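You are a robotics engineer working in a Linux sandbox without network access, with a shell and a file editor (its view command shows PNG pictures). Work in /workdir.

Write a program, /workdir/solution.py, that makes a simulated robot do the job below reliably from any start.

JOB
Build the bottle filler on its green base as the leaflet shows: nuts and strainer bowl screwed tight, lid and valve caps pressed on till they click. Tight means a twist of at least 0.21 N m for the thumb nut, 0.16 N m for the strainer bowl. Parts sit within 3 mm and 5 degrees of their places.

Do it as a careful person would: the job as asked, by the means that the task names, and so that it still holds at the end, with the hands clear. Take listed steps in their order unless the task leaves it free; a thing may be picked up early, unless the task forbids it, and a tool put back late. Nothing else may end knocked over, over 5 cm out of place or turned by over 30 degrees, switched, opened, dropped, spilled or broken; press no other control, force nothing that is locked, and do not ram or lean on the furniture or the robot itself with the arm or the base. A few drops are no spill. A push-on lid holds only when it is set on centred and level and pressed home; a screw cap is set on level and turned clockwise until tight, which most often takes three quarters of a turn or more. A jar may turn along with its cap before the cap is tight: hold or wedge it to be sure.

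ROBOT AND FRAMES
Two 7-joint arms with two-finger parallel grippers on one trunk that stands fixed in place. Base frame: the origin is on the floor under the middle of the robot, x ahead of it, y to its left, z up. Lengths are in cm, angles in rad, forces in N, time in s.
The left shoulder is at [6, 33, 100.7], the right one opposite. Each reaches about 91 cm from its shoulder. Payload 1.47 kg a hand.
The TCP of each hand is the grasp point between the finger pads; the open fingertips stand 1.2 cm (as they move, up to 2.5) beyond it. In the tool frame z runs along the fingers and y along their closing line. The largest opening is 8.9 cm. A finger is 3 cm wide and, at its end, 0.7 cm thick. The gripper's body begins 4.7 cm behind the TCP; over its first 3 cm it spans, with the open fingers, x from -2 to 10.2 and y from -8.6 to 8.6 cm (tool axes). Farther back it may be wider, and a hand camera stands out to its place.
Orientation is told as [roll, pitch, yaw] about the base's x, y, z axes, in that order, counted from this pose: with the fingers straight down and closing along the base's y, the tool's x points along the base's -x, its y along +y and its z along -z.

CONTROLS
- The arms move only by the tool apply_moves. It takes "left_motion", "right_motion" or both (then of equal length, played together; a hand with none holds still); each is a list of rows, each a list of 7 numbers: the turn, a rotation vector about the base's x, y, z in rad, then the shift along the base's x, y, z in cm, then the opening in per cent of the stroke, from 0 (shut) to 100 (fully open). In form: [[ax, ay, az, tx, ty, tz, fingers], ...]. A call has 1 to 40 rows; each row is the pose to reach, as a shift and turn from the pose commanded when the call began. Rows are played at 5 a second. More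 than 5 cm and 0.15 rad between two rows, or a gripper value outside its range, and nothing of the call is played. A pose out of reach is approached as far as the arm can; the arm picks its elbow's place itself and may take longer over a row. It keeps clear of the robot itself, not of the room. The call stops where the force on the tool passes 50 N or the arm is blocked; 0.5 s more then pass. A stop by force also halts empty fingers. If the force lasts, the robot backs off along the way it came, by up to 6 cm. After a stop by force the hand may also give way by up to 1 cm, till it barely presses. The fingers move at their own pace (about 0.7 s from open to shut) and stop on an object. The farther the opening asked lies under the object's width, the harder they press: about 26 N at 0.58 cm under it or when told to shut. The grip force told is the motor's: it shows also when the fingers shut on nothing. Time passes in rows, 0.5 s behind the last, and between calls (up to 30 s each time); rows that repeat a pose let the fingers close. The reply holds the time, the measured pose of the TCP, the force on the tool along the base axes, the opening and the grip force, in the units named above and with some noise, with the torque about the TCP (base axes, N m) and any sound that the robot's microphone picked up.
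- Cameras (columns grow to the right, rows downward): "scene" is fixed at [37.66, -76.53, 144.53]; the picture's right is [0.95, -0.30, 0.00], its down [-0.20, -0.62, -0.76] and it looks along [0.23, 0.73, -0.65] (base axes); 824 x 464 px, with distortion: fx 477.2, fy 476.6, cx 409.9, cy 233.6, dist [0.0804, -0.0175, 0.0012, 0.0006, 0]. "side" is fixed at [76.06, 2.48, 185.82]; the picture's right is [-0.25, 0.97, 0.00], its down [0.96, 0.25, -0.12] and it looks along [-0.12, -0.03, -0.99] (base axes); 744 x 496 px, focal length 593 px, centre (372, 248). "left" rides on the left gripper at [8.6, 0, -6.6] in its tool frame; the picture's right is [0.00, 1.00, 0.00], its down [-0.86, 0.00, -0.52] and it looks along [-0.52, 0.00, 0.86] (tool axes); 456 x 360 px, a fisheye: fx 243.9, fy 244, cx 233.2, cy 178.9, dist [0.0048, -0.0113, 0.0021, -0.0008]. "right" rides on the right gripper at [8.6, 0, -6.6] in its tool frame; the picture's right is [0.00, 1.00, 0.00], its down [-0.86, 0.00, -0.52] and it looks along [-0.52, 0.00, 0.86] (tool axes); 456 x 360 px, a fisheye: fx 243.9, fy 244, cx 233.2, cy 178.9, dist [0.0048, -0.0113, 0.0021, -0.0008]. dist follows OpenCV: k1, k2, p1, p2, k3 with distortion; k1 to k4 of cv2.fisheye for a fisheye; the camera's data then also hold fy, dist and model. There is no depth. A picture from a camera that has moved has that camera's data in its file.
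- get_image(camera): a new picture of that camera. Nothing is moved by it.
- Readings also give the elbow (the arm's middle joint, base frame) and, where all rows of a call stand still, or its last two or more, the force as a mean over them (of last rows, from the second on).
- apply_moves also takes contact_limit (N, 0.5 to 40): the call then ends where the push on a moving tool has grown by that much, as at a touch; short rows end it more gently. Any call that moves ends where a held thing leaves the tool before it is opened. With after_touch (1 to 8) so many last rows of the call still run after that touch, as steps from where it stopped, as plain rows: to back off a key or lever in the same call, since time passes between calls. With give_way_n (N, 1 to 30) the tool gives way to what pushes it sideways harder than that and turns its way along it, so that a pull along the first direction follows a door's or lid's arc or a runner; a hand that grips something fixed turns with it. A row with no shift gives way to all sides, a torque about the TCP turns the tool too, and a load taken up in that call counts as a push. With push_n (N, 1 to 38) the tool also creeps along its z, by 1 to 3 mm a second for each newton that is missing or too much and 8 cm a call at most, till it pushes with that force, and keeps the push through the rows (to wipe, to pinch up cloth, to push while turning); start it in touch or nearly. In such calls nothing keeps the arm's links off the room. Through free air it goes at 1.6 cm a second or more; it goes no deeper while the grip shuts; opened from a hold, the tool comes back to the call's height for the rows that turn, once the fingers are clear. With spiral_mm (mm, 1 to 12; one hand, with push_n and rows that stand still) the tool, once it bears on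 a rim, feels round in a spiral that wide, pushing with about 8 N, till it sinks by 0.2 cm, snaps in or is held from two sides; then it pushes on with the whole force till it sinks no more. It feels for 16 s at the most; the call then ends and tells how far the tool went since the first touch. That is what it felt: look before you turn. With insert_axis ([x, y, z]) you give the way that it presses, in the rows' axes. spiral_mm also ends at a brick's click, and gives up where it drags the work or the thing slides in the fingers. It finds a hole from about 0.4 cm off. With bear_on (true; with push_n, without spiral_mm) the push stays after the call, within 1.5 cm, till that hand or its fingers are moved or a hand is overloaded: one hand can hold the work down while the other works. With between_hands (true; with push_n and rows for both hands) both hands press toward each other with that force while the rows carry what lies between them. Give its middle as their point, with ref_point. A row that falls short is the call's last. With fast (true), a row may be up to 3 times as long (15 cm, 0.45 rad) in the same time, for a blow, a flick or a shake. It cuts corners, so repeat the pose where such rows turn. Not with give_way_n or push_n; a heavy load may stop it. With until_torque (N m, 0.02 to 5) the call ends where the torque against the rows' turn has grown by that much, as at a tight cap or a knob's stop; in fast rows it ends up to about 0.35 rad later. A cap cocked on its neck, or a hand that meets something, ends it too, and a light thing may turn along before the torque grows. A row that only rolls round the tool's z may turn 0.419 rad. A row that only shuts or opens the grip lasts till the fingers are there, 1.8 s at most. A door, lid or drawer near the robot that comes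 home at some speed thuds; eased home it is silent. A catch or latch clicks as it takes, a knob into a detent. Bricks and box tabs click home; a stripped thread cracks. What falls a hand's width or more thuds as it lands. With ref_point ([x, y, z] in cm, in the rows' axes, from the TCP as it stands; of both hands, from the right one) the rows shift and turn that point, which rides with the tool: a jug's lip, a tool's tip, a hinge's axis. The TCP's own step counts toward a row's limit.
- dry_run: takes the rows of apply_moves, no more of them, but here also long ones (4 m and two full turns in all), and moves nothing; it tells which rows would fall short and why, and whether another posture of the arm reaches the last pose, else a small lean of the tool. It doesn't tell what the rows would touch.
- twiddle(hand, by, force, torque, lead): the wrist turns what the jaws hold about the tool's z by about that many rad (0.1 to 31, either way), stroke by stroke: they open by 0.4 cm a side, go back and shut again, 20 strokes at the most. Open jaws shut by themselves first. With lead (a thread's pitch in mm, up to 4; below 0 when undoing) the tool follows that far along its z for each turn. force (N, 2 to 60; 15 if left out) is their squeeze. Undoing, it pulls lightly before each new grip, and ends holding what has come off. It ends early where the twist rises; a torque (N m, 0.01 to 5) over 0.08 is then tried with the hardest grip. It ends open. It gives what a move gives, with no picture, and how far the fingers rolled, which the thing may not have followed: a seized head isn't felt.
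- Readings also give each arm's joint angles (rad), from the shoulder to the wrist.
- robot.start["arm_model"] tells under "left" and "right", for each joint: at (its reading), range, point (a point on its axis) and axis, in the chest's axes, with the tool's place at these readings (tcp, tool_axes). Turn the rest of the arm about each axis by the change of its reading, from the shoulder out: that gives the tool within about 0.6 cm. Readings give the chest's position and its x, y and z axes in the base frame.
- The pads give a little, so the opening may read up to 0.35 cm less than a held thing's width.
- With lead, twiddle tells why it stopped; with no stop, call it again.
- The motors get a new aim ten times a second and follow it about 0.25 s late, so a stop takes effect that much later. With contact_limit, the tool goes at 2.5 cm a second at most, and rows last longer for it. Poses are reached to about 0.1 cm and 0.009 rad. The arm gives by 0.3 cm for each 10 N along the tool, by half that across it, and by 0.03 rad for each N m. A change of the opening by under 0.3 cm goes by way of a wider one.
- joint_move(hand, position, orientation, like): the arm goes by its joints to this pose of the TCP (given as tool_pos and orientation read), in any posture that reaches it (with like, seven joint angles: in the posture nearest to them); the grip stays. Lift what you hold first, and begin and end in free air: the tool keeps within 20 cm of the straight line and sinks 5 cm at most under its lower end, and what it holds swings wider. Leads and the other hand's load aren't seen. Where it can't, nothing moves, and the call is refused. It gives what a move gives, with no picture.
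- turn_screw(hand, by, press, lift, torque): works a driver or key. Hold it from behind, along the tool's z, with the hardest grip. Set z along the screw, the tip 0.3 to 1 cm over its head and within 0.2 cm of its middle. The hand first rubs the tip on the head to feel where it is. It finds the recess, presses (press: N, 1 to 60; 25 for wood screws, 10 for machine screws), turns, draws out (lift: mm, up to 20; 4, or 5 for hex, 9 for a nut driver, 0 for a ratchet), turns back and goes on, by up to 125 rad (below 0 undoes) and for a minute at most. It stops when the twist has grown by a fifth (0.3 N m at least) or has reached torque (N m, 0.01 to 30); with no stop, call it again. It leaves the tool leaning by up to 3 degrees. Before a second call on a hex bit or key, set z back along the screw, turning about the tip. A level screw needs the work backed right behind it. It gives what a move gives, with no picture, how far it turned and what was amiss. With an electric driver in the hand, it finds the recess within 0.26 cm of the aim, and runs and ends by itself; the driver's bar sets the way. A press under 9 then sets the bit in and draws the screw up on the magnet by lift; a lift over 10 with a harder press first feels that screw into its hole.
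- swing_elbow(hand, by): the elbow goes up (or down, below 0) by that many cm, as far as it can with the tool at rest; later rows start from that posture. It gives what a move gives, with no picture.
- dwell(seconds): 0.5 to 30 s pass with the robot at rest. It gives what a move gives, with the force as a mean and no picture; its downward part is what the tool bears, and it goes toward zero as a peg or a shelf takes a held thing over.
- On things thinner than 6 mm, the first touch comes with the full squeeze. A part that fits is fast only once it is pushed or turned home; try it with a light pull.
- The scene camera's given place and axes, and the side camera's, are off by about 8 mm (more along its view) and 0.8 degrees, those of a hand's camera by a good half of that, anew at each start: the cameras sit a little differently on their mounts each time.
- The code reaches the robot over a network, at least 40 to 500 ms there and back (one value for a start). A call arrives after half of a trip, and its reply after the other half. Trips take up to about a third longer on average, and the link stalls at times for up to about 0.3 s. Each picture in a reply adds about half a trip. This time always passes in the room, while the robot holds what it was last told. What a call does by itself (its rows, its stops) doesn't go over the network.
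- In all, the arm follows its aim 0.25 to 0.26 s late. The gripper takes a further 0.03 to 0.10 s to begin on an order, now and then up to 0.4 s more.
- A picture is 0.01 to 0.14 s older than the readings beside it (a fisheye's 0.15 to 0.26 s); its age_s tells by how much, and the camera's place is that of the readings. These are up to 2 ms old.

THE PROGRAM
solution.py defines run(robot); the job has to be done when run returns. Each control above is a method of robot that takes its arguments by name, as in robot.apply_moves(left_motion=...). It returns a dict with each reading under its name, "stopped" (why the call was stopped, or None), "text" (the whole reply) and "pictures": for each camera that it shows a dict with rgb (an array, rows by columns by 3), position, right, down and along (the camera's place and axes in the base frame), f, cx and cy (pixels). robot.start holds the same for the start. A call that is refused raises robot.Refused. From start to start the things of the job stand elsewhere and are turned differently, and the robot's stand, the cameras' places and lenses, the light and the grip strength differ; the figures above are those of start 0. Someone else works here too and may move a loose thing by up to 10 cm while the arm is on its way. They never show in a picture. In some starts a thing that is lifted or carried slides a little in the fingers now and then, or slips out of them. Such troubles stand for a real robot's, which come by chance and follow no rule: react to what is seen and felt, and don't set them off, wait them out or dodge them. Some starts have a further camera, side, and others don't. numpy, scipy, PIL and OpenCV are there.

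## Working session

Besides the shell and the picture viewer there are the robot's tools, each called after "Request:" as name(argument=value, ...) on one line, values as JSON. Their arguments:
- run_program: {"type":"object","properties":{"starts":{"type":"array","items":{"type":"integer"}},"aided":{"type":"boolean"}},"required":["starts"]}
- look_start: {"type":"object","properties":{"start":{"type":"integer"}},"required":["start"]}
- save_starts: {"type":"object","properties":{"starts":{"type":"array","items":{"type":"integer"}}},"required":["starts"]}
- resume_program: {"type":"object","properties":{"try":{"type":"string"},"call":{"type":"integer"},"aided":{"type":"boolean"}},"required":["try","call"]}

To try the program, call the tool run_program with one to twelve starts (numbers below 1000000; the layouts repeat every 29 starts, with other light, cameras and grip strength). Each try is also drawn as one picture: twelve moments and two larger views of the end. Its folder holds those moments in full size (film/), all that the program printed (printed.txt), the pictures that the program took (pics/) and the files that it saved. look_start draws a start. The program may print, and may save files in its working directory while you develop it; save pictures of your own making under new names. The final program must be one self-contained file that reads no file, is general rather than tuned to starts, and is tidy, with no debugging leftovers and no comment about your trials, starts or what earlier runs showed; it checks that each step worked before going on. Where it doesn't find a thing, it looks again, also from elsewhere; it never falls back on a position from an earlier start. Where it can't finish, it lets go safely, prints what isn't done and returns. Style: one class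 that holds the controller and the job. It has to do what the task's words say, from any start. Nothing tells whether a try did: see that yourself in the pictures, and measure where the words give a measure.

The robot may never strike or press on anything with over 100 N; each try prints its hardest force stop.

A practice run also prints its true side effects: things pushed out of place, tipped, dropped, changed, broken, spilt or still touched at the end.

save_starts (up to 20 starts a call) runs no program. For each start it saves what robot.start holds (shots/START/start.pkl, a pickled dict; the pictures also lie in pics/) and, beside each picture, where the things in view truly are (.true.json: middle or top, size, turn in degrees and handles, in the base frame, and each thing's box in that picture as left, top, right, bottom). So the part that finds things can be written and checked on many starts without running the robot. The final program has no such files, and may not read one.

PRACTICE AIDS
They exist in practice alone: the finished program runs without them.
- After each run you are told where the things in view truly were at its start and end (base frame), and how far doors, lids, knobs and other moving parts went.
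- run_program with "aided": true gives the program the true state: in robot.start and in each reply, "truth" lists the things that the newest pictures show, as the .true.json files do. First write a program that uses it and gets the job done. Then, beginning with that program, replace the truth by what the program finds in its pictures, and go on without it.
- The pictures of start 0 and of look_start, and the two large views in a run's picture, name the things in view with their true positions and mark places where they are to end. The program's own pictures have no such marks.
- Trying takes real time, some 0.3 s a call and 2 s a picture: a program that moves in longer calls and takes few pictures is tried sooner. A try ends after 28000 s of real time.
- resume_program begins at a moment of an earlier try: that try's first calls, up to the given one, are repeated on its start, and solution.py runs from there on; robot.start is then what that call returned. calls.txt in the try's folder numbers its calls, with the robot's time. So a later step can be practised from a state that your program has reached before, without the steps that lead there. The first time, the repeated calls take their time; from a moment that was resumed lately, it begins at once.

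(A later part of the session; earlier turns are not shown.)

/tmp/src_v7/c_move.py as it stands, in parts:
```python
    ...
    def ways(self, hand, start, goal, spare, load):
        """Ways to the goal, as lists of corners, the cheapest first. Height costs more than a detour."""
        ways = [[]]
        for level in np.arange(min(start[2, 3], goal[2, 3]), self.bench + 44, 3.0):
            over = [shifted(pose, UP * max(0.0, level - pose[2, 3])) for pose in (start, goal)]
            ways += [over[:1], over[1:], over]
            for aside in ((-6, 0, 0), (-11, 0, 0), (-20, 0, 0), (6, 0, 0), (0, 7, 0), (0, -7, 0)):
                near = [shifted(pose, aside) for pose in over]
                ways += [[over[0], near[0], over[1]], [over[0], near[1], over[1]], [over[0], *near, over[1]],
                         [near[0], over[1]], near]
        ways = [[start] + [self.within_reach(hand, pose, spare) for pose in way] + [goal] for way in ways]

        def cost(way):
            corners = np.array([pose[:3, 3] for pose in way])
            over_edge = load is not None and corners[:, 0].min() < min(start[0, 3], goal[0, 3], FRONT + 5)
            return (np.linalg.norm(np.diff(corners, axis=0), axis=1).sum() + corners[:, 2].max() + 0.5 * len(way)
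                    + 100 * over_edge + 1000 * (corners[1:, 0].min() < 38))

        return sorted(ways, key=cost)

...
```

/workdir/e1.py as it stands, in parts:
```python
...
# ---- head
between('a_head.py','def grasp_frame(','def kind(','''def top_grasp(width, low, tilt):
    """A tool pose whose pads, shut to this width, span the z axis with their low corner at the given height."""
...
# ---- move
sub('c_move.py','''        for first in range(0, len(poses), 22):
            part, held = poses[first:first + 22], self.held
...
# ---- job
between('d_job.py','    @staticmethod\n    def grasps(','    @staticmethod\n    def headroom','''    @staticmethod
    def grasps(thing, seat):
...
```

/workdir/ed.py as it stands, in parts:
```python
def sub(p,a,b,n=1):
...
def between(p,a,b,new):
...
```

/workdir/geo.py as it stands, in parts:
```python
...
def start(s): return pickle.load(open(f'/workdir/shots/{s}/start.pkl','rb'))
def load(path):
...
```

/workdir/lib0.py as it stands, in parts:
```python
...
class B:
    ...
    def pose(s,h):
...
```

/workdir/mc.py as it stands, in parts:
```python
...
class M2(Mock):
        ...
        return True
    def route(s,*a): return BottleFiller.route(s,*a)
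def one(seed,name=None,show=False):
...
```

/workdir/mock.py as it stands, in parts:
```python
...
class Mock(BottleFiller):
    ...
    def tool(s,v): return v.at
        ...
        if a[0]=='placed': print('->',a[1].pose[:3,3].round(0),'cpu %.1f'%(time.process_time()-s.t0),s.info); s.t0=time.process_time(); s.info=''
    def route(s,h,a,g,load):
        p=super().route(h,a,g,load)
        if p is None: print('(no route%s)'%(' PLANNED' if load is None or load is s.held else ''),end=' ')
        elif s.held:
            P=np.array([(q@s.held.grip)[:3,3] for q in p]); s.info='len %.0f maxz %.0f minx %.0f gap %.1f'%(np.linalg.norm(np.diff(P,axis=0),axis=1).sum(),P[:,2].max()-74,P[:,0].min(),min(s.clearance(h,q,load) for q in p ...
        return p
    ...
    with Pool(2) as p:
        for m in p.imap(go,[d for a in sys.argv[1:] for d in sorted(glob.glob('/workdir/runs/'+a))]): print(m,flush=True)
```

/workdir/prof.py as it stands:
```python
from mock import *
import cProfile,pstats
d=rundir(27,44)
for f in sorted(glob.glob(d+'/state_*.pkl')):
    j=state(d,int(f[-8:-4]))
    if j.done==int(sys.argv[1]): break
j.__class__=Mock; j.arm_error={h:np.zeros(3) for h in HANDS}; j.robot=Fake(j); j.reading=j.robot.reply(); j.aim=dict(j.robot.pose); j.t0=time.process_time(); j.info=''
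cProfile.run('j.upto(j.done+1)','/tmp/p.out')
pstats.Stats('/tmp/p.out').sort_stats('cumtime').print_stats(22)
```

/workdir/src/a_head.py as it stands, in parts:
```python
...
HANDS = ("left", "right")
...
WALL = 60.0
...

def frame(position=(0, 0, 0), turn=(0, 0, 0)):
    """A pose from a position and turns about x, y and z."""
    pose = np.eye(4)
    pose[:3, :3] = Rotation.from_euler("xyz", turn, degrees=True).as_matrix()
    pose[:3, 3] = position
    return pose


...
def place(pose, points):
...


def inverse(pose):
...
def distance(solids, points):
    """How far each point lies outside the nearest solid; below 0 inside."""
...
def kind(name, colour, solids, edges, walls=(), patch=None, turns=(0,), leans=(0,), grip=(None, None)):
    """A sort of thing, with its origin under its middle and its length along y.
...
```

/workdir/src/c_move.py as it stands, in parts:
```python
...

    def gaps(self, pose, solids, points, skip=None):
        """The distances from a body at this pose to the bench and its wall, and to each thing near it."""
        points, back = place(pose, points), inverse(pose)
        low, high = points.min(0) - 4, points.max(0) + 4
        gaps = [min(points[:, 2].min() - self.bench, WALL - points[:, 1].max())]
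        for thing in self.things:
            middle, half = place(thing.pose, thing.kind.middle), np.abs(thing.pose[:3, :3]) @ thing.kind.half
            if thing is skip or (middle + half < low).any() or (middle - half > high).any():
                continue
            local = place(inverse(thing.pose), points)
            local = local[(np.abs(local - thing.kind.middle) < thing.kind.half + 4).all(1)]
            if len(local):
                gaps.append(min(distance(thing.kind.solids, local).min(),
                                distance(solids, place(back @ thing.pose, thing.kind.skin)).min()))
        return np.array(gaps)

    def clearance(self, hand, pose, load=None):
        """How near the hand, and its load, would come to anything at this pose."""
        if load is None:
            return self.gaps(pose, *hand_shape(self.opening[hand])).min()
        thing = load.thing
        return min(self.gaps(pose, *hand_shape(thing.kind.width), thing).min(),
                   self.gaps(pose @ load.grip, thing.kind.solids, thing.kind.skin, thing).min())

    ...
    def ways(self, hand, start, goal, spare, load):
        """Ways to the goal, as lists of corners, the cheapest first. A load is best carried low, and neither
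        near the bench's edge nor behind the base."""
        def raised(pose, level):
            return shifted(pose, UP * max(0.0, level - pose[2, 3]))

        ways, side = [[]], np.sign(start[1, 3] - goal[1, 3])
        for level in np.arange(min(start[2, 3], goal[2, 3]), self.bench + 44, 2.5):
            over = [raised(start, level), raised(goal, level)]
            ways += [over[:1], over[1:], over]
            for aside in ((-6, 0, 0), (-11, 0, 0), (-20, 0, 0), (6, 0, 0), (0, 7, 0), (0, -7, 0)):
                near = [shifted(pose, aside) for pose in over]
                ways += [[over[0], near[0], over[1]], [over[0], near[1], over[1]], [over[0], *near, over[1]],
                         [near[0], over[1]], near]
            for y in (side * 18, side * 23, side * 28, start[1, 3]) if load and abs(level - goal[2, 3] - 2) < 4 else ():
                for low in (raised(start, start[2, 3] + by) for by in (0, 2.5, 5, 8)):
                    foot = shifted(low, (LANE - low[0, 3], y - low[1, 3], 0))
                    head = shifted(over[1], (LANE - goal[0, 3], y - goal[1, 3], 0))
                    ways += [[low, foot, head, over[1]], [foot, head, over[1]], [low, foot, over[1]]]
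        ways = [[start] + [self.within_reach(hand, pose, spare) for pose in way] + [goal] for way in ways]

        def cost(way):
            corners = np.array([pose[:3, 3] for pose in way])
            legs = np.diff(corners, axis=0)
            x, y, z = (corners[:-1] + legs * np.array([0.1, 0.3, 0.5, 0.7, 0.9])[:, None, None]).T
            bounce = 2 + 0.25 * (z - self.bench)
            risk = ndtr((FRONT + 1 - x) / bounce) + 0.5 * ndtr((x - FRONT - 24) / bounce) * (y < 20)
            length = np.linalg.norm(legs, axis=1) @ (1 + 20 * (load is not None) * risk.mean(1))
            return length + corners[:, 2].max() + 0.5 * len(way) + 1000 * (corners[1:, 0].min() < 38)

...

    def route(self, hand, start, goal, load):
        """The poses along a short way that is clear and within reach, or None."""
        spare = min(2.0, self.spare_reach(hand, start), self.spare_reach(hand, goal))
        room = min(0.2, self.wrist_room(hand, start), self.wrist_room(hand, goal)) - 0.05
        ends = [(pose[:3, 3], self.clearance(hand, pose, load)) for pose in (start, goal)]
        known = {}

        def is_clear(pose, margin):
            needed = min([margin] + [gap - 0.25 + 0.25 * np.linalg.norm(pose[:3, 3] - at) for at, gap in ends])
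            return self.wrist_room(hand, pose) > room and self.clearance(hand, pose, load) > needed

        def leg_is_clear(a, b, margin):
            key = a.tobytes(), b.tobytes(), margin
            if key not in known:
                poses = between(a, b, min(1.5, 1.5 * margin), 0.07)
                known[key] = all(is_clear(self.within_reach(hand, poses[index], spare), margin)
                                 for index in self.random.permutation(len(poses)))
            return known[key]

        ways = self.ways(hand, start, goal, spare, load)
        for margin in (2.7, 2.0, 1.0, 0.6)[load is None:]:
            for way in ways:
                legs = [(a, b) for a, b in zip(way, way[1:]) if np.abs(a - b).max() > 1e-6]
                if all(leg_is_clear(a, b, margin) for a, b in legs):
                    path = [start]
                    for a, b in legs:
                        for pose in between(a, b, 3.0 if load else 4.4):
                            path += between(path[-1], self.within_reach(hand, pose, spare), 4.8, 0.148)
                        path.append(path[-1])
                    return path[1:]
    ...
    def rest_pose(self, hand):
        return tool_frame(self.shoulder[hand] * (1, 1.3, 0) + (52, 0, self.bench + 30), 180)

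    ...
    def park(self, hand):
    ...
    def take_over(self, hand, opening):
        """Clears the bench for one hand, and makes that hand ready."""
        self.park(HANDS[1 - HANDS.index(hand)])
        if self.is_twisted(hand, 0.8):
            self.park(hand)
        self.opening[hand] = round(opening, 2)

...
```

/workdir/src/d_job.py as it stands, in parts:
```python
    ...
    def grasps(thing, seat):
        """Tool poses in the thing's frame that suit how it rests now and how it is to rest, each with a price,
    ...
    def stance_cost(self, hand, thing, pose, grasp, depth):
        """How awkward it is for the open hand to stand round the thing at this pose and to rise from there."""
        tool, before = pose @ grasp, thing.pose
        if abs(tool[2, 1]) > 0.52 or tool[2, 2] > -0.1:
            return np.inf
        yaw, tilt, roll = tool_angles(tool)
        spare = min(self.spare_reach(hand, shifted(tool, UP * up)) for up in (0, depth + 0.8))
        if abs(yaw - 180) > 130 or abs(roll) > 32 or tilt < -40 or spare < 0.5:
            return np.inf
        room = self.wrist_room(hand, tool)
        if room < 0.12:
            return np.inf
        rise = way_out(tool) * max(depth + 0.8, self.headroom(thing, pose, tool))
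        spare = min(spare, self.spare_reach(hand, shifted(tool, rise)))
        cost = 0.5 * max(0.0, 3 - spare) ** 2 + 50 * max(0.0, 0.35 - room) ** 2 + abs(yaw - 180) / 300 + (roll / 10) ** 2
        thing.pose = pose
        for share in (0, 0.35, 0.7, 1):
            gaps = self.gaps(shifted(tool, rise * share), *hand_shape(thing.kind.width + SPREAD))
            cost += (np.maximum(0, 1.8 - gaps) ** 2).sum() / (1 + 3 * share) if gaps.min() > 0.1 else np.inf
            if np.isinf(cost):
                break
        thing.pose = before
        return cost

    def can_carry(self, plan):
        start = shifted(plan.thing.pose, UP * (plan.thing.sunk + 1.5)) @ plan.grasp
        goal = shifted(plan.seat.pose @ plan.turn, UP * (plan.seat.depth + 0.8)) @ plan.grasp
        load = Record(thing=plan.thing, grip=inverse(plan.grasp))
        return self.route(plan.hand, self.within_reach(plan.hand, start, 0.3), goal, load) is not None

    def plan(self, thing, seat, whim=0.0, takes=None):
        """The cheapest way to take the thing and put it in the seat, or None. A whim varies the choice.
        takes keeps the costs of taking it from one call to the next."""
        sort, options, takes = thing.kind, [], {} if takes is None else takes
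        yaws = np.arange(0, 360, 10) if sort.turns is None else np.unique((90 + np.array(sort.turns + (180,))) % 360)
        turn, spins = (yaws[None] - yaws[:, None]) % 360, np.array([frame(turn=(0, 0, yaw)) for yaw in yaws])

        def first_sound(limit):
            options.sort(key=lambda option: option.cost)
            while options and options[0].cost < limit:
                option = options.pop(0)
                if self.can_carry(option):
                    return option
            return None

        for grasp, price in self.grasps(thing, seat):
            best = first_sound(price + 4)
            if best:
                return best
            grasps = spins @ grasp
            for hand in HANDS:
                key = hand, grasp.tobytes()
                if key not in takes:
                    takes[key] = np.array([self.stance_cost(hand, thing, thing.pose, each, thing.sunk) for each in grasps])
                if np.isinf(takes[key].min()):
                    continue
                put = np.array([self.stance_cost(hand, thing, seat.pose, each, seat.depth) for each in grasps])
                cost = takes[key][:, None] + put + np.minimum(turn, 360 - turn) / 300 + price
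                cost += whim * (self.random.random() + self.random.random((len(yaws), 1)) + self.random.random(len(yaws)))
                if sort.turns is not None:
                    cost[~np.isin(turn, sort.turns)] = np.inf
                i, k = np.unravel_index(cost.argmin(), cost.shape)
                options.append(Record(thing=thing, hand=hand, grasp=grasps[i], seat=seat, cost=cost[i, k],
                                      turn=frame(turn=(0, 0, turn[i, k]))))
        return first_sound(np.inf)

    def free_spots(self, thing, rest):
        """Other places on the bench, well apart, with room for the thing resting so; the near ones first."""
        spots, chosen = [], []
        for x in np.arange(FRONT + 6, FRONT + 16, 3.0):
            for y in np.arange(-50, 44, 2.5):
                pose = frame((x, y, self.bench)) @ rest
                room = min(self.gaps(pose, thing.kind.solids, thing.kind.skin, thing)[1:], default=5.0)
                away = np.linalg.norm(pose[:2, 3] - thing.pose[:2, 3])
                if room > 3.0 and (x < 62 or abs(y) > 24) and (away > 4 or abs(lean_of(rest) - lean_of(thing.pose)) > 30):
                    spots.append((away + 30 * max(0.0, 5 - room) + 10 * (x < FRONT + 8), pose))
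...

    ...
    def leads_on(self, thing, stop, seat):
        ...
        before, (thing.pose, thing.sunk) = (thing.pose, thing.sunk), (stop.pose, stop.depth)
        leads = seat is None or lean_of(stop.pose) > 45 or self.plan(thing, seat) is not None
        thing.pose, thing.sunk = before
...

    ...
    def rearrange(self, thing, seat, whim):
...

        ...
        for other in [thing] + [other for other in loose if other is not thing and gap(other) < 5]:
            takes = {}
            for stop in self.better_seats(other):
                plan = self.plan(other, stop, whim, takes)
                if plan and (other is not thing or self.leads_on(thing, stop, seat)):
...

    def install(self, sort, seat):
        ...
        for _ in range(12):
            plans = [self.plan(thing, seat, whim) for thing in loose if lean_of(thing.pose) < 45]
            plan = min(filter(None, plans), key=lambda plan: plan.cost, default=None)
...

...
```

```bash
cd /workdir; export OMP_NUM_THREADS=1 OPENBLAS_NUM_THREADS=1; cat > /tmp/e3.py <<'E'
import sys; sys.path.insert(0,'/workdir')
from ed import *
between('c_move.py','    def gaps(self','    def clearance(self','''    def gaps(self, pose, solids, points, skip=None):
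        """The distances from a body at this pose to the bench and its wall, and to each thing near it."""
        points, back = pose[:3, :3] @ points.T + pose[:3, 3:], inverse(pose)
        low, high = points.min(1), points.max(1)
        gaps = [min(low[2] - self.bench, WALL - high[1])]
        things = [thing for thing in self.things if thing is not skip]
        poses = np.array([thing.pose for thing in things]).reshape(-1, 4, 4)
        sizes = np.array([(thing.kind.middle, thing.kind.half) for thing in things]).reshape(-1, 2, 3, 1)
        middles = poses[:, :3, :3] @ sizes[:, 0] + poses[:, :3, 3:]
        halves = np.abs(poses[:, :3, :3]) @ sizes[:, 1] + 3
        for index in np.flatnonzero(((middles + halves)[..., 0] > low).all(1) & ((middles - halves)[..., 0] < high).all(1)):
            thing, near = things[index], (np.abs(points - middles[index]) < halves[index]).all(0)
            if near.any():
                local = (points[:, near].T - thing.pose[:3, 3]) @ thing.pose[:3, :3]
                gap = distance(thing.kind.solids, local).min()
                if gap < 3:
                    gap = min(gap, distance(solids, place(back @ thing.pose, thing.kind.skin)).min())
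                gaps.append(gap)
        return np.array(gaps)

''')
sub('c_move.py','''    def route(self, hand, start, goal, load):
        """The poses along a short way that is clear and within reach, or None."""''','''    def route(self, hand, start, goal, load, any_way=False):
        """The poses along the best way, or just any way, that is clear and within reach, or None."""''')
sub('c_move.py','''        ways = self.ways(hand, start, goal, spare, load)
        for margin in (2.7, 2.0, 1.0, 0.6)[load is None:]:
''','''        ways, margins = self.ways(hand, start, goal, spare, load), (2.7, 2.0, 1.0, 0.6)[load is None:]
        if any_way:
            ways, margins = [ways[index] for index in self.random.permutation(len(ways))], margins[-1:]
        for margin in margins:
''')
sub('d_job.py','goal, load) is not None','goal, load, any_way=True) is not None')
sub('c_move.py','''        for level in np.arange(min(start[2, 3], goal[2, 3]), self.bench + 44, 2.5):''','''        for level in np.arange(min(start[2, 3], goal[2, 3]), self.bench + 44, 3.0):''')
sub('c_move.py','for by in (0, 2.5, 5, 8))','for by in (0, 3, 6))')
sub('c_move.py','''            bounce = 2 + 0.25 * (z - self.bench)
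            risk = ndtr''','''            bounce = 1 + 0.28 * (z - self.bench)
            risk = 0.02 * bounce + ndtr''')
sub('c_move.py','''            x, y, z = (corners[:-1] + legs''','''            x, y, z = (corners[:-1] + to_load + legs''')
sub('c_move.py','''        def cost(way):
            corners''','''        to_load = 0 if load is None else place(start @ load.grip, load.thing.kind.middle) - start[:3, 3]

        def cost(way):
            corners''')
between('d_job.py','    def plan(self','        def first_sound','''    def plan(self, thing, seat, whim, known):
        """The cheapest way to take the thing and put it in the seat, or None. A whim varies the choice.
        known keeps the costs of stances from one call to the next."""
        sort, options = thing.kind, []
        yaws = np.arange(0, 360, 10) if sort.turns is None else np.unique((90 + np.array(sort.turns + (180,))) % 360)
        turn, spins = (yaws[None] - yaws[:, None]) % 360, np.array([frame(turn=(0, 0, yaw)) for yaw in yaws])

        def stances(hand, pose, grasps, depth):
            key = hand, pose.tobytes(), grasps[0].tobytes()
            if key not in known:
                known[key] = np.array([self.stance_cost(hand, thing, pose, grasp, depth) for grasp in grasps])
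            return known[key]

''')
between('d_job.py','                key = hand, grasp.tobytes()','                cost += whim','''                take = stances(hand, thing.pose, grasps, thing.sunk)
                if np.isinf(take.min()):
                    continue
                cost = take[:, None] + stances(hand, seat.pose, grasps, seat.depth) + np.minimum(turn, 360 - turn) / 300 + price
''')
sub('d_job.py','self.plan(thing, seat) is not None','self.plan(thing, seat, 0.0, {}) is not None')
sub('d_job.py','''            takes = {}
''','''            known = {}
''')
sub('d_job.py','whim, takes)','whim, known)')
sub('d_job.py','''            plans = [self.plan(thing, seat, whim) for''','''            known = {}
            plans = [self.plan(thing, seat, whim, known) for''')
sub('d_job.py','default=5.0)','default=3.5)')
E
python3 /tmp/e3.py; sed -i 's/def route(s,h,a,g,load):/def route(s,h,a,g,load,**k):/; s/p=super().route(h,a,g,load)/p=super().route(h,a,g,load,**k)/' mock.py; sed -i 's/def route(s,\*a): return BottleFiller.route(s,\*a)/def route(s,*a,**k): return BottleFiller.route(s,*a,**k)/' mc.py;  python3 prof.py 18 | cut -c1-150 | grep -v '^$' | sed 's#/usr/.*site-packages/##' | head -18
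```

```text
   0 right valve cap [ 63. -29.] take [250.  20.] put [260.  20.] cost 12.1 -> [70.  3. 92.] cpu 12.6 len 47 maxz 23 minx 63 gap 12.0
Tue Dec 22 04:48:54 2026    /tmp/p.out
         1541556 function calls (1541302 primitive calls) in 12.566 seconds
   Ordered by: cumulative time
   List reduced from 328 to 22 due to restriction <22>
   ncalls  tottime  percall  cumtime  percall filename:lineno(function)
        1    0.000    0.000   12.566   12.566 {built-in method builtins.exec}
        1    0.000    0.000   12.566   12.566 <string>:1(<module>)
        1    0.000    0.000   12.566   12.566 <string>:1785(_upto)
        1    0.000    0.000   12.566   12.566 <string>:1635(add)
        1    0.000    0.000   12.565   12.565 <string>:1554(install)
        3    0.009    0.003    9.712    3.237 <string>:1259(plan)
       98    0.019    0.000    8.630    0.088 <string>:1266(stances)
     2700    0.271    0.000    8.611    0.003 <string>:1229(stance_cost)
     5221    2.166    0.000    7.952    0.002 <string>:851(gaps)
    25450    3.395    0.000    3.813    0.000 <string>:135(distance)
        5    0.003    0.001    3.724    0.745 /workdir/mock.py:44(route)
        5    0.011    0.002    3.711    0.742 <string>:994(route)
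```

```bash
cd /workdir; export OMP_NUM_THREADS=1 OPENBLAS_NUM_THREADS=1; cat > /tmp/e4.py <<'E'
import sys; sys.path.insert(0,'/workdir')
from ed import *
sub('c_move.py','def gaps(self, pose, solids, points, skip=None):','def gaps(self, pose, solids, points, skip=None, within=3.0):')
sub('c_move.py','@ sizes[:, 1] + 3','@ sizes[:, 1] + within')
sub('c_move.py','if gap < 3:','if gap < within:')
sub('d_job.py','thing.kind.skin, thing)[1:], default=3.5)','thing.kind.skin, thing, 5.0)[1:], default=5.0)')
E
python3 /tmp/e4.py; time python3 mock.py 027_start45 027_start43 | cut -c1-200
```

```text
START /027_start45
   0 left drip pan [56. 34.] take [91. 15.] put [90. 15.] cost 10.1 -> [69. -2. 75.] cpu 1.7 len 54 maxz 7 minx 56 gap 3.1
  30 left bottle nest [65. 33.] take [94. 15.] put [90. 15.] cost 9.5 -> [69. -2. 75.] cpu 1.1 len 40 maxz 7 minx 64 gap 2.7
  60 left bottle [78. 40.] take [170.  15.] put [140.  15.] cost 8.3 -> [69. -8. 76.] cpu 4.9 len 56 maxz 7 minx 64 gap 4.5
  96 left bottle [72. 24.] take [160.  10.] put [120.  10.] cost 7.6 -> [69. -2. 76.] cpu 4.1 len 34 maxz 7 minx 64 gap 3.1
 128 left bottle [81. 22.] take [170.  15.] put [110.  15.] cost 8.0 -> [69.  3. 76.] cpu 2.6 len 31 maxz 7 minx 69 gap 4.7
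 159 left thumb nut [86.  9.] take [160.  35.] put [120.  35.] cost 16.9 -> [66. 25. 74.] cpu 2.6 len 31 maxz 4 minx 66 gap 3.3
 187 left thumb nut [82. -1.] take [140.  35.] put [120.  35.] cost 17.1 -> [62. 32. 74.] cpu 3.9 len 45 maxz 7 minx 62 gap 3.0
 215 right column [ 73. -28.] take [270.  35.] put [180.  35.] cost 10.5 -> [69. 15. 75.] cpu 1.8 len 53 maxz 8 minx 63 gap 1.1
 258 right column [ 73. -22.] take [180.   5.] put [180.   5.] cost 5.1 -> [ 69. -12.  75.] cpu 0.5 len 11 maxz 8 minx 69 gap 1.9
 290 left manifold [57.  4.] take [82. 20.] put [90. 20.] cost 9.5 -> [69.  1. 88.] cpu 1.0 len 24 maxz 19 minx 57 gap 1.5
 327 left thumb nut [62. 32.] take [180.   5.] put [180.   5.] cost 8.8 -> [69. 15. 91.] cpu 3.7 len 30 maxz 19 minx 63 gap 2.0
 355 left thumb nut [66. 25.] take [130.  25.] put [140.  25.] cost 11.5 -> [ 69. -12.  91.] cpu 2.9 len 56 maxz 19 minx 60 gap 2.2
 384 left strainer bowl [ 55. -20.] take [150.  10.] put [180.  10.] cost 6.9 -> [69.  9. 91.] cpu 2.6 len 46 maxz 19 minx 57 gap 1.7
 412 left strainer [ 56. -28.] take [130.  20.] put [160.  20.] cost 9.8 -> [69.  9. 92.] cpu 2.7 len 60 maxz 34 minx 56 gap 3.3
 442 right lid [ 61. -46.] take [220.  25.] put [210.  25.] cost 10.4 -> [69.  9. 96.] cpu 2.4 len 80 maxz 25 minx 61 gap 4.0
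 479 right spout [ 73. -33.] take [260.  25.] put [260.  25.] cost 12.5 -> [69.  3. 85.] cpu 5.1 len 46 maxz 20 minx 64 gap 2.6
 515 right spout [ 73. -37.] take [250.  15.] put [240.  15.] cost 9.5 -> [69. -2. 85.] cpu 3.9 len 45 maxz 20 minx 64 gap 2.9
 551 right spout [ 73. -42.] take [250.  10.] put [250.  10.] cost 9.3 -> [69. -8. 85.] cpu 3.6 len 44 maxz 20 minx 64 gap 2.4
 589 right valve cap [ 62. -32.] take [260.  20.] put [260.  20.] cost 12.2 -> [69.  3. 92.] cpu 10.3 len 52 maxz 22 minx 62 gap 3.3
 618 right valve cap [ 56. -36.] take [240.  10.] put [240.  10.] cost 9.4 -> [69. -2. 92.] cpu 6.9 len 49 maxz 28 minx 57 gap 3.2
 647 right valve cap [ 68. -22.] take [180.  10.] put [260.  10.] cost 9.2 -> [69. -8. 92.] cpu 5.0 len 38 maxz 22 minx 64 gap 3.4

START /027_start43
   0 left drip pan [56. 35.] take [93. 15.] put [90. 15.] cost 10.1 -> [69. -2. 75.] cpu 1.2 len 58 maxz 13 minx 57 gap 4.4
  30 left bottle nest [66. 35.] take [91. 15.] put [90. 15.] cost 9.8 -> [69. -2. 75.] cpu 1.2 len 56 maxz 19 minx 66 gap 2.8
  61 left bottle [75. 39.] take [170.  15.] put [140.  15.] cost 8.3 -> [69. -8. 76.] cpu 5.2 len 69 maxz 7 minx 55 gap 4.3
  96 left bottle [78. 25.] take [160.  10.] put [120.  10.] cost 7.6 -> [69. -2. 76.] cpu 3.6 len 36 maxz 7 minx 69 gap 2.8
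 127 left bottle [66. 24.] take [150.   5.] put [120.   5.] cost 7.2 -> [69.  3. 76.] cpu 3.0 len 24 maxz 7 minx 64 gap 7.5
 157 left thumb nut [80.  9.] take [170.  20.] put [200.  20.] cost 12.3 -> [66. 25. 74.] cpu 2.7 len 24 maxz 4 minx 66 gap 3.1
 183 left thumb nut [83. -1.] take [140.  35.] put [120.  35.] cost 18.0 -> [62. 32. 74.] cpu 3.3 len 46 maxz 7 minx 62 gap 3.0
 212 right column [ 73. -28.] take [270.  35.] put [180.  35.] cost 10.5 -> [69. 15. 75.] cpu 2.6 len 53 maxz 8 minx 63 gap 1.1
 255 right column [ 73. -22.] take [180.   5.] put [180.   5.] cost 5.1 -> [ 69. -12.  75.] cpu 0.6 len 11 maxz 8 minx 69 gap 1.9
 287 left manifold [58.  4.] take [83. 20.] put [90. 20.] cost 9.5 -> [69.  1. 88.] cpu 1.2 len 28 maxz 22 minx 59 gap 3.3
 324 left thumb nut [62. 32.] take [180.   5.] put [180.   5.] cost 8.8 -> [69. 15. 91.] cpu 4.3 len 30 maxz 19 minx 62 gap 2.0
 352 left thumb nut [66. 25.] take [130.  25.] put [140.  25.] cost 11.5 -> [ 69. -12.  91.] cpu 4.1 len 56 maxz 19 minx 60 gap 2.2
 381 left strainer bowl [ 55. -23.] take [170.  15.] put [180.  15.] cost 7.3 -> [69.  9. 91.] cpu 2.6 len 52 maxz 19 minx 55 gap 1.7
 410 right strainer [ 54. -31.] take [240.  25.] put [210.  25.] cost 10.4 -> [69.  9. 92.] cpu 2.6 len 52 maxz 28 minx 55 gap 3.1
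 445 right lid [ 64. -45.] take [210.  25.] put [210.  25.] cost 10.3 -> [69.  9. 96.] cpu 3.4 len 79 maxz 25 minx 64 gap 7.5
 478 right spout [ 73. -33.] take [260.  25.] put [260.  25.] cost 12.6 -> [69.  3. 85.] cpu 6.7 len 46 maxz 20 minx 64 gap 2.6
 515 right spout [ 73. -37.] take [250.  15.] put [240.  15.] cost 9.5 -> [69. -2. 85.] cpu 4.1 len 45 maxz 20 minx 64 gap 2.9
 551 right spout [ 73. -42.] take [200.  10.] put [250.  10.] cost 9.4 -> [69. -8. 85.] cpu 2.8 len 44 maxz 20 minx 64 gap 2.4
 589 left valve cap [ 57. -16.] take [140.  15.] put [90. 15.] cost 11.4 -> [69.  3. 92.] cpu 8.7 len 41 maxz 22 minx 57 gap 3.2
 623 right valve cap [ 62. -27.] take [240.  10.] put [240.  10.] cost 9.4 -> [69. -2. 92.] cpu 5.4 len 41 maxz 22 minx 62 gap 12.0
 659 right valve cap [ 65. -34.] take [210.  10.] put [260.  10.] cost 9.1 -> [69. -8. 92.] cpu 4.0 len 44 maxz 22 minx 64 gap 3.0

real	1m16.078s
user	2m27.763s
sys	0m0.311s
```

```bash
cd /workdir; export OMP_NUM_THREADS=1 OPENBLAS_NUM_THREADS=1; cat > /tmp/e5.py <<'E'
import sys; sys.path.insert(0,'/workdir')
from ed import *
sub('c_move.py','return length + corners[:, 2].max() +','return length + (3 if load else 1) * corners[:, 2].max() +')
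sub('c_move.py','(1, 1.3, 0) + (52, 0,','(1, 1.4, 0) + (51, 0,')
sub('d_job.py','''        if room < 0.12:
            return np.inf''','''        if room < 0.12 or abs(tool[1, 3] - self.rest_pose(other_hand(hand))[1, 3]) < 27:
            return np.inf''')
sub('c_move.py','self.park(HANDS[1 - HANDS.index(hand)])','self.park(other_hand(hand))')
sub('a_head.py','''def frame(position''','''def other_hand(hand):
    return HANDS[1 - HANDS.index(hand)]


def frame(position''')
E
python3 /tmp/e5.py; time python3 mock.py 027_start45 027_start43 | cut -c1-200 | awk 'NR<4 || (NR>12 && NR<18) || (NR>19 && NR<28) || (NR>36 && NR<42)'; python3 build.py "j.chaos(9, bottle=[0.5,0.85,0.3], thumb_nut=[0.6,0.8], column=[0.5,0.6], bottle_nest=[0.8])"
```

```text
START /027_start45
   0 left drip pan [56. 34.] take [91. 15.] put [90. 15.] cost 10.1 -> [69. -2. 75.] cpu 1.4 len 54 maxz 7 minx 56 gap 3.1
  30 left bottle nest [65. 33.] take [94. 15.] put [90. 15.] cost 9.5 -> [69. -2. 75.] cpu 1.2 len 40 maxz 7 minx 64 gap 2.7
 356 left thumb nut [66. 25.] take [130.  25.] put [140.  25.] cost 11.5 -> [ 69. -12.  91.] cpu 2.6 len 56 maxz 19 minx 60 gap 2.2
 384 right strainer bowl [ 55. -20.] take [140.  25.] put [200.  25.] cost 9.1 -> [69.  9. 91.] cpu 1.7 len 47 maxz 19 minx 56 gap 1.7
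 418 right strainer [ 56. -28.] take [240.  25.] put [210.  25.] cost 10.4 -> [69.  9. 92.] cpu 2.2 len 59 maxz 25 minx 57 gap 2.9
 450 right lid [ 61. -46.] take [220.  25.] put [210.  25.] cost 10.4 -> [69.  9. 96.] cpu 2.7 len 80 maxz 25 minx 61 gap 4.0
 483 right spout [ 73. -33.] take [260.  25.] put [260.  25.] cost 12.5 -> [69.  3. 85.] cpu 5.8 len 46 maxz 20 minx 64 gap 2.6
 593 right valve cap [ 62. -32.] take [260.  20.] put [260.  20.] cost 12.2 -> [69.  3. 92.] cpu 6.5 len 52 maxz 22 minx 62 gap 3.3
 622 right valve cap [ 56. -36.] take [240.  10.] put [240.  10.] cost 9.4 -> [69. -2. 92.] cpu 4.7 len 53 maxz 22 minx 58 gap 6.3
 652 right valve cap [ 68. -22.] take [180.  10.] put [260.  10.] cost 9.2 -> [69. -8. 92.] cpu 5.0 len 38 maxz 22 minx 64 gap 3.4

START /027_start43
   0 left drip pan [56. 35.] take [93. 15.] put [90. 15.] cost 10.1 -> [69. -2. 75.] cpu 2.1 len 58 maxz 13 minx 57 gap 4.4
  30 left bottle nest [66. 35.] take [91. 15.] put [90. 15.] cost 9.8 -> [69. -2. 75.] cpu 1.6 len 63 maxz 10 minx 60 gap 2.8
  63 left bottle [75. 39.] take [170.  15.] put [140.  15.] cost 8.3 -> [69. -8. 76.] cpu 4.8 len 69 maxz 7 minx 55 gap 4.3
 383 right strainer bowl [ 55. -23.] take [140.  25.] put [200.  25.] cost 9.1 -> [69.  9. 91.] cpu 2.2 len 46 maxz 19 minx 55 gap 1.7
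 416 right strainer [ 54. -31.] take [240.  25.] put [210.  25.] cost 10.4 -> [69.  9. 92.] cpu 1.9 len 52 maxz 28 minx 55 gap 3.1
 446 right lid [ 64. -45.] take [210.  25.] put [210.  25.] cost 10.3 -> [69.  9. 96.] cpu 2.8 len 79 maxz 25 minx 64 gap 7.5
 479 right spout [ 73. -33.] take [260.  25.] put [260.  25.] cost 12.6 -> [69.  3. 85.] cpu 5.3 len 46 maxz 20 minx 64 gap 2.6
 516 right spout [ 73. -37.] take [250.  15.] put [240.  15.] cost 9.5 -> [69. -2. 85.] cpu 3.6 len 45 maxz 20 minx 64 gap 2.9
real	1m6.824s
user	2m10.351s
sys	0m0.185s
```

```bash
cd /workdir; wc -l src/*.py; ls; cat build.py
```

```text
   330 src/a_head.py
   494 src/b_see.py
   375 src/c_move.py
   521 src/d_job.py
   120 src/z_dev.py
  1840 total
agree.py
arms.py
b1.py
b2.py
b3.py
b4.py
b5.py
b6.py
ba.py
build.py
c1.py
cases.py
dev.py
e1.py
ed.py
ev.py
f1.py
geo.py
k1.py
lib0.py
mc.py
mock.py
mont.py
pics
prof.py
pv.py
q.py
runs
rz.py
sh.py
shots
solution.py
src
start0
t1.py
t10.py
t2.py
t3.py
t4.py
t5.py
t6.py
t7.py
t8.py
t9.py
u1.py
u2.py
v
w1.py
w2.py
w3.py
w4.py
w5.py
w6.py
w7.py
w8.py
x1.py
"""build.py [run call [code-or-file]]  -> solution.py with the development aids"""
import sys,glob,base64,os
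s=''.join(open(f).read() for f in sorted(glob.glob('/workdir/src/[a-z]_*.py')))
if len(sys.argv)==2: s=s.replace('FRESH = "j.work()"','FRESH = %r'%sys.argv[1])
if len(sys.argv)>2:
    f=[f for f in sorted(glob.glob('/workdir/runs/%s/state_*.pkl'%sys.argv[1])) if int(f[-8:-4])<=int(sys.argv[2])][-1]
    code=sys.argv[3] if len(sys.argv)>3 else "j.work()"
    if os.path.exists(code): code=open(code).read()
    s=s.replace('RESUME = None','RESUME = %r'%((int(sys.argv[2]),base64.b64encode(open(f,'rb').read()).decode(),code),))
open('/workdir/solution.py','w').write(s)
compile(s,'solution.py','exec')
```

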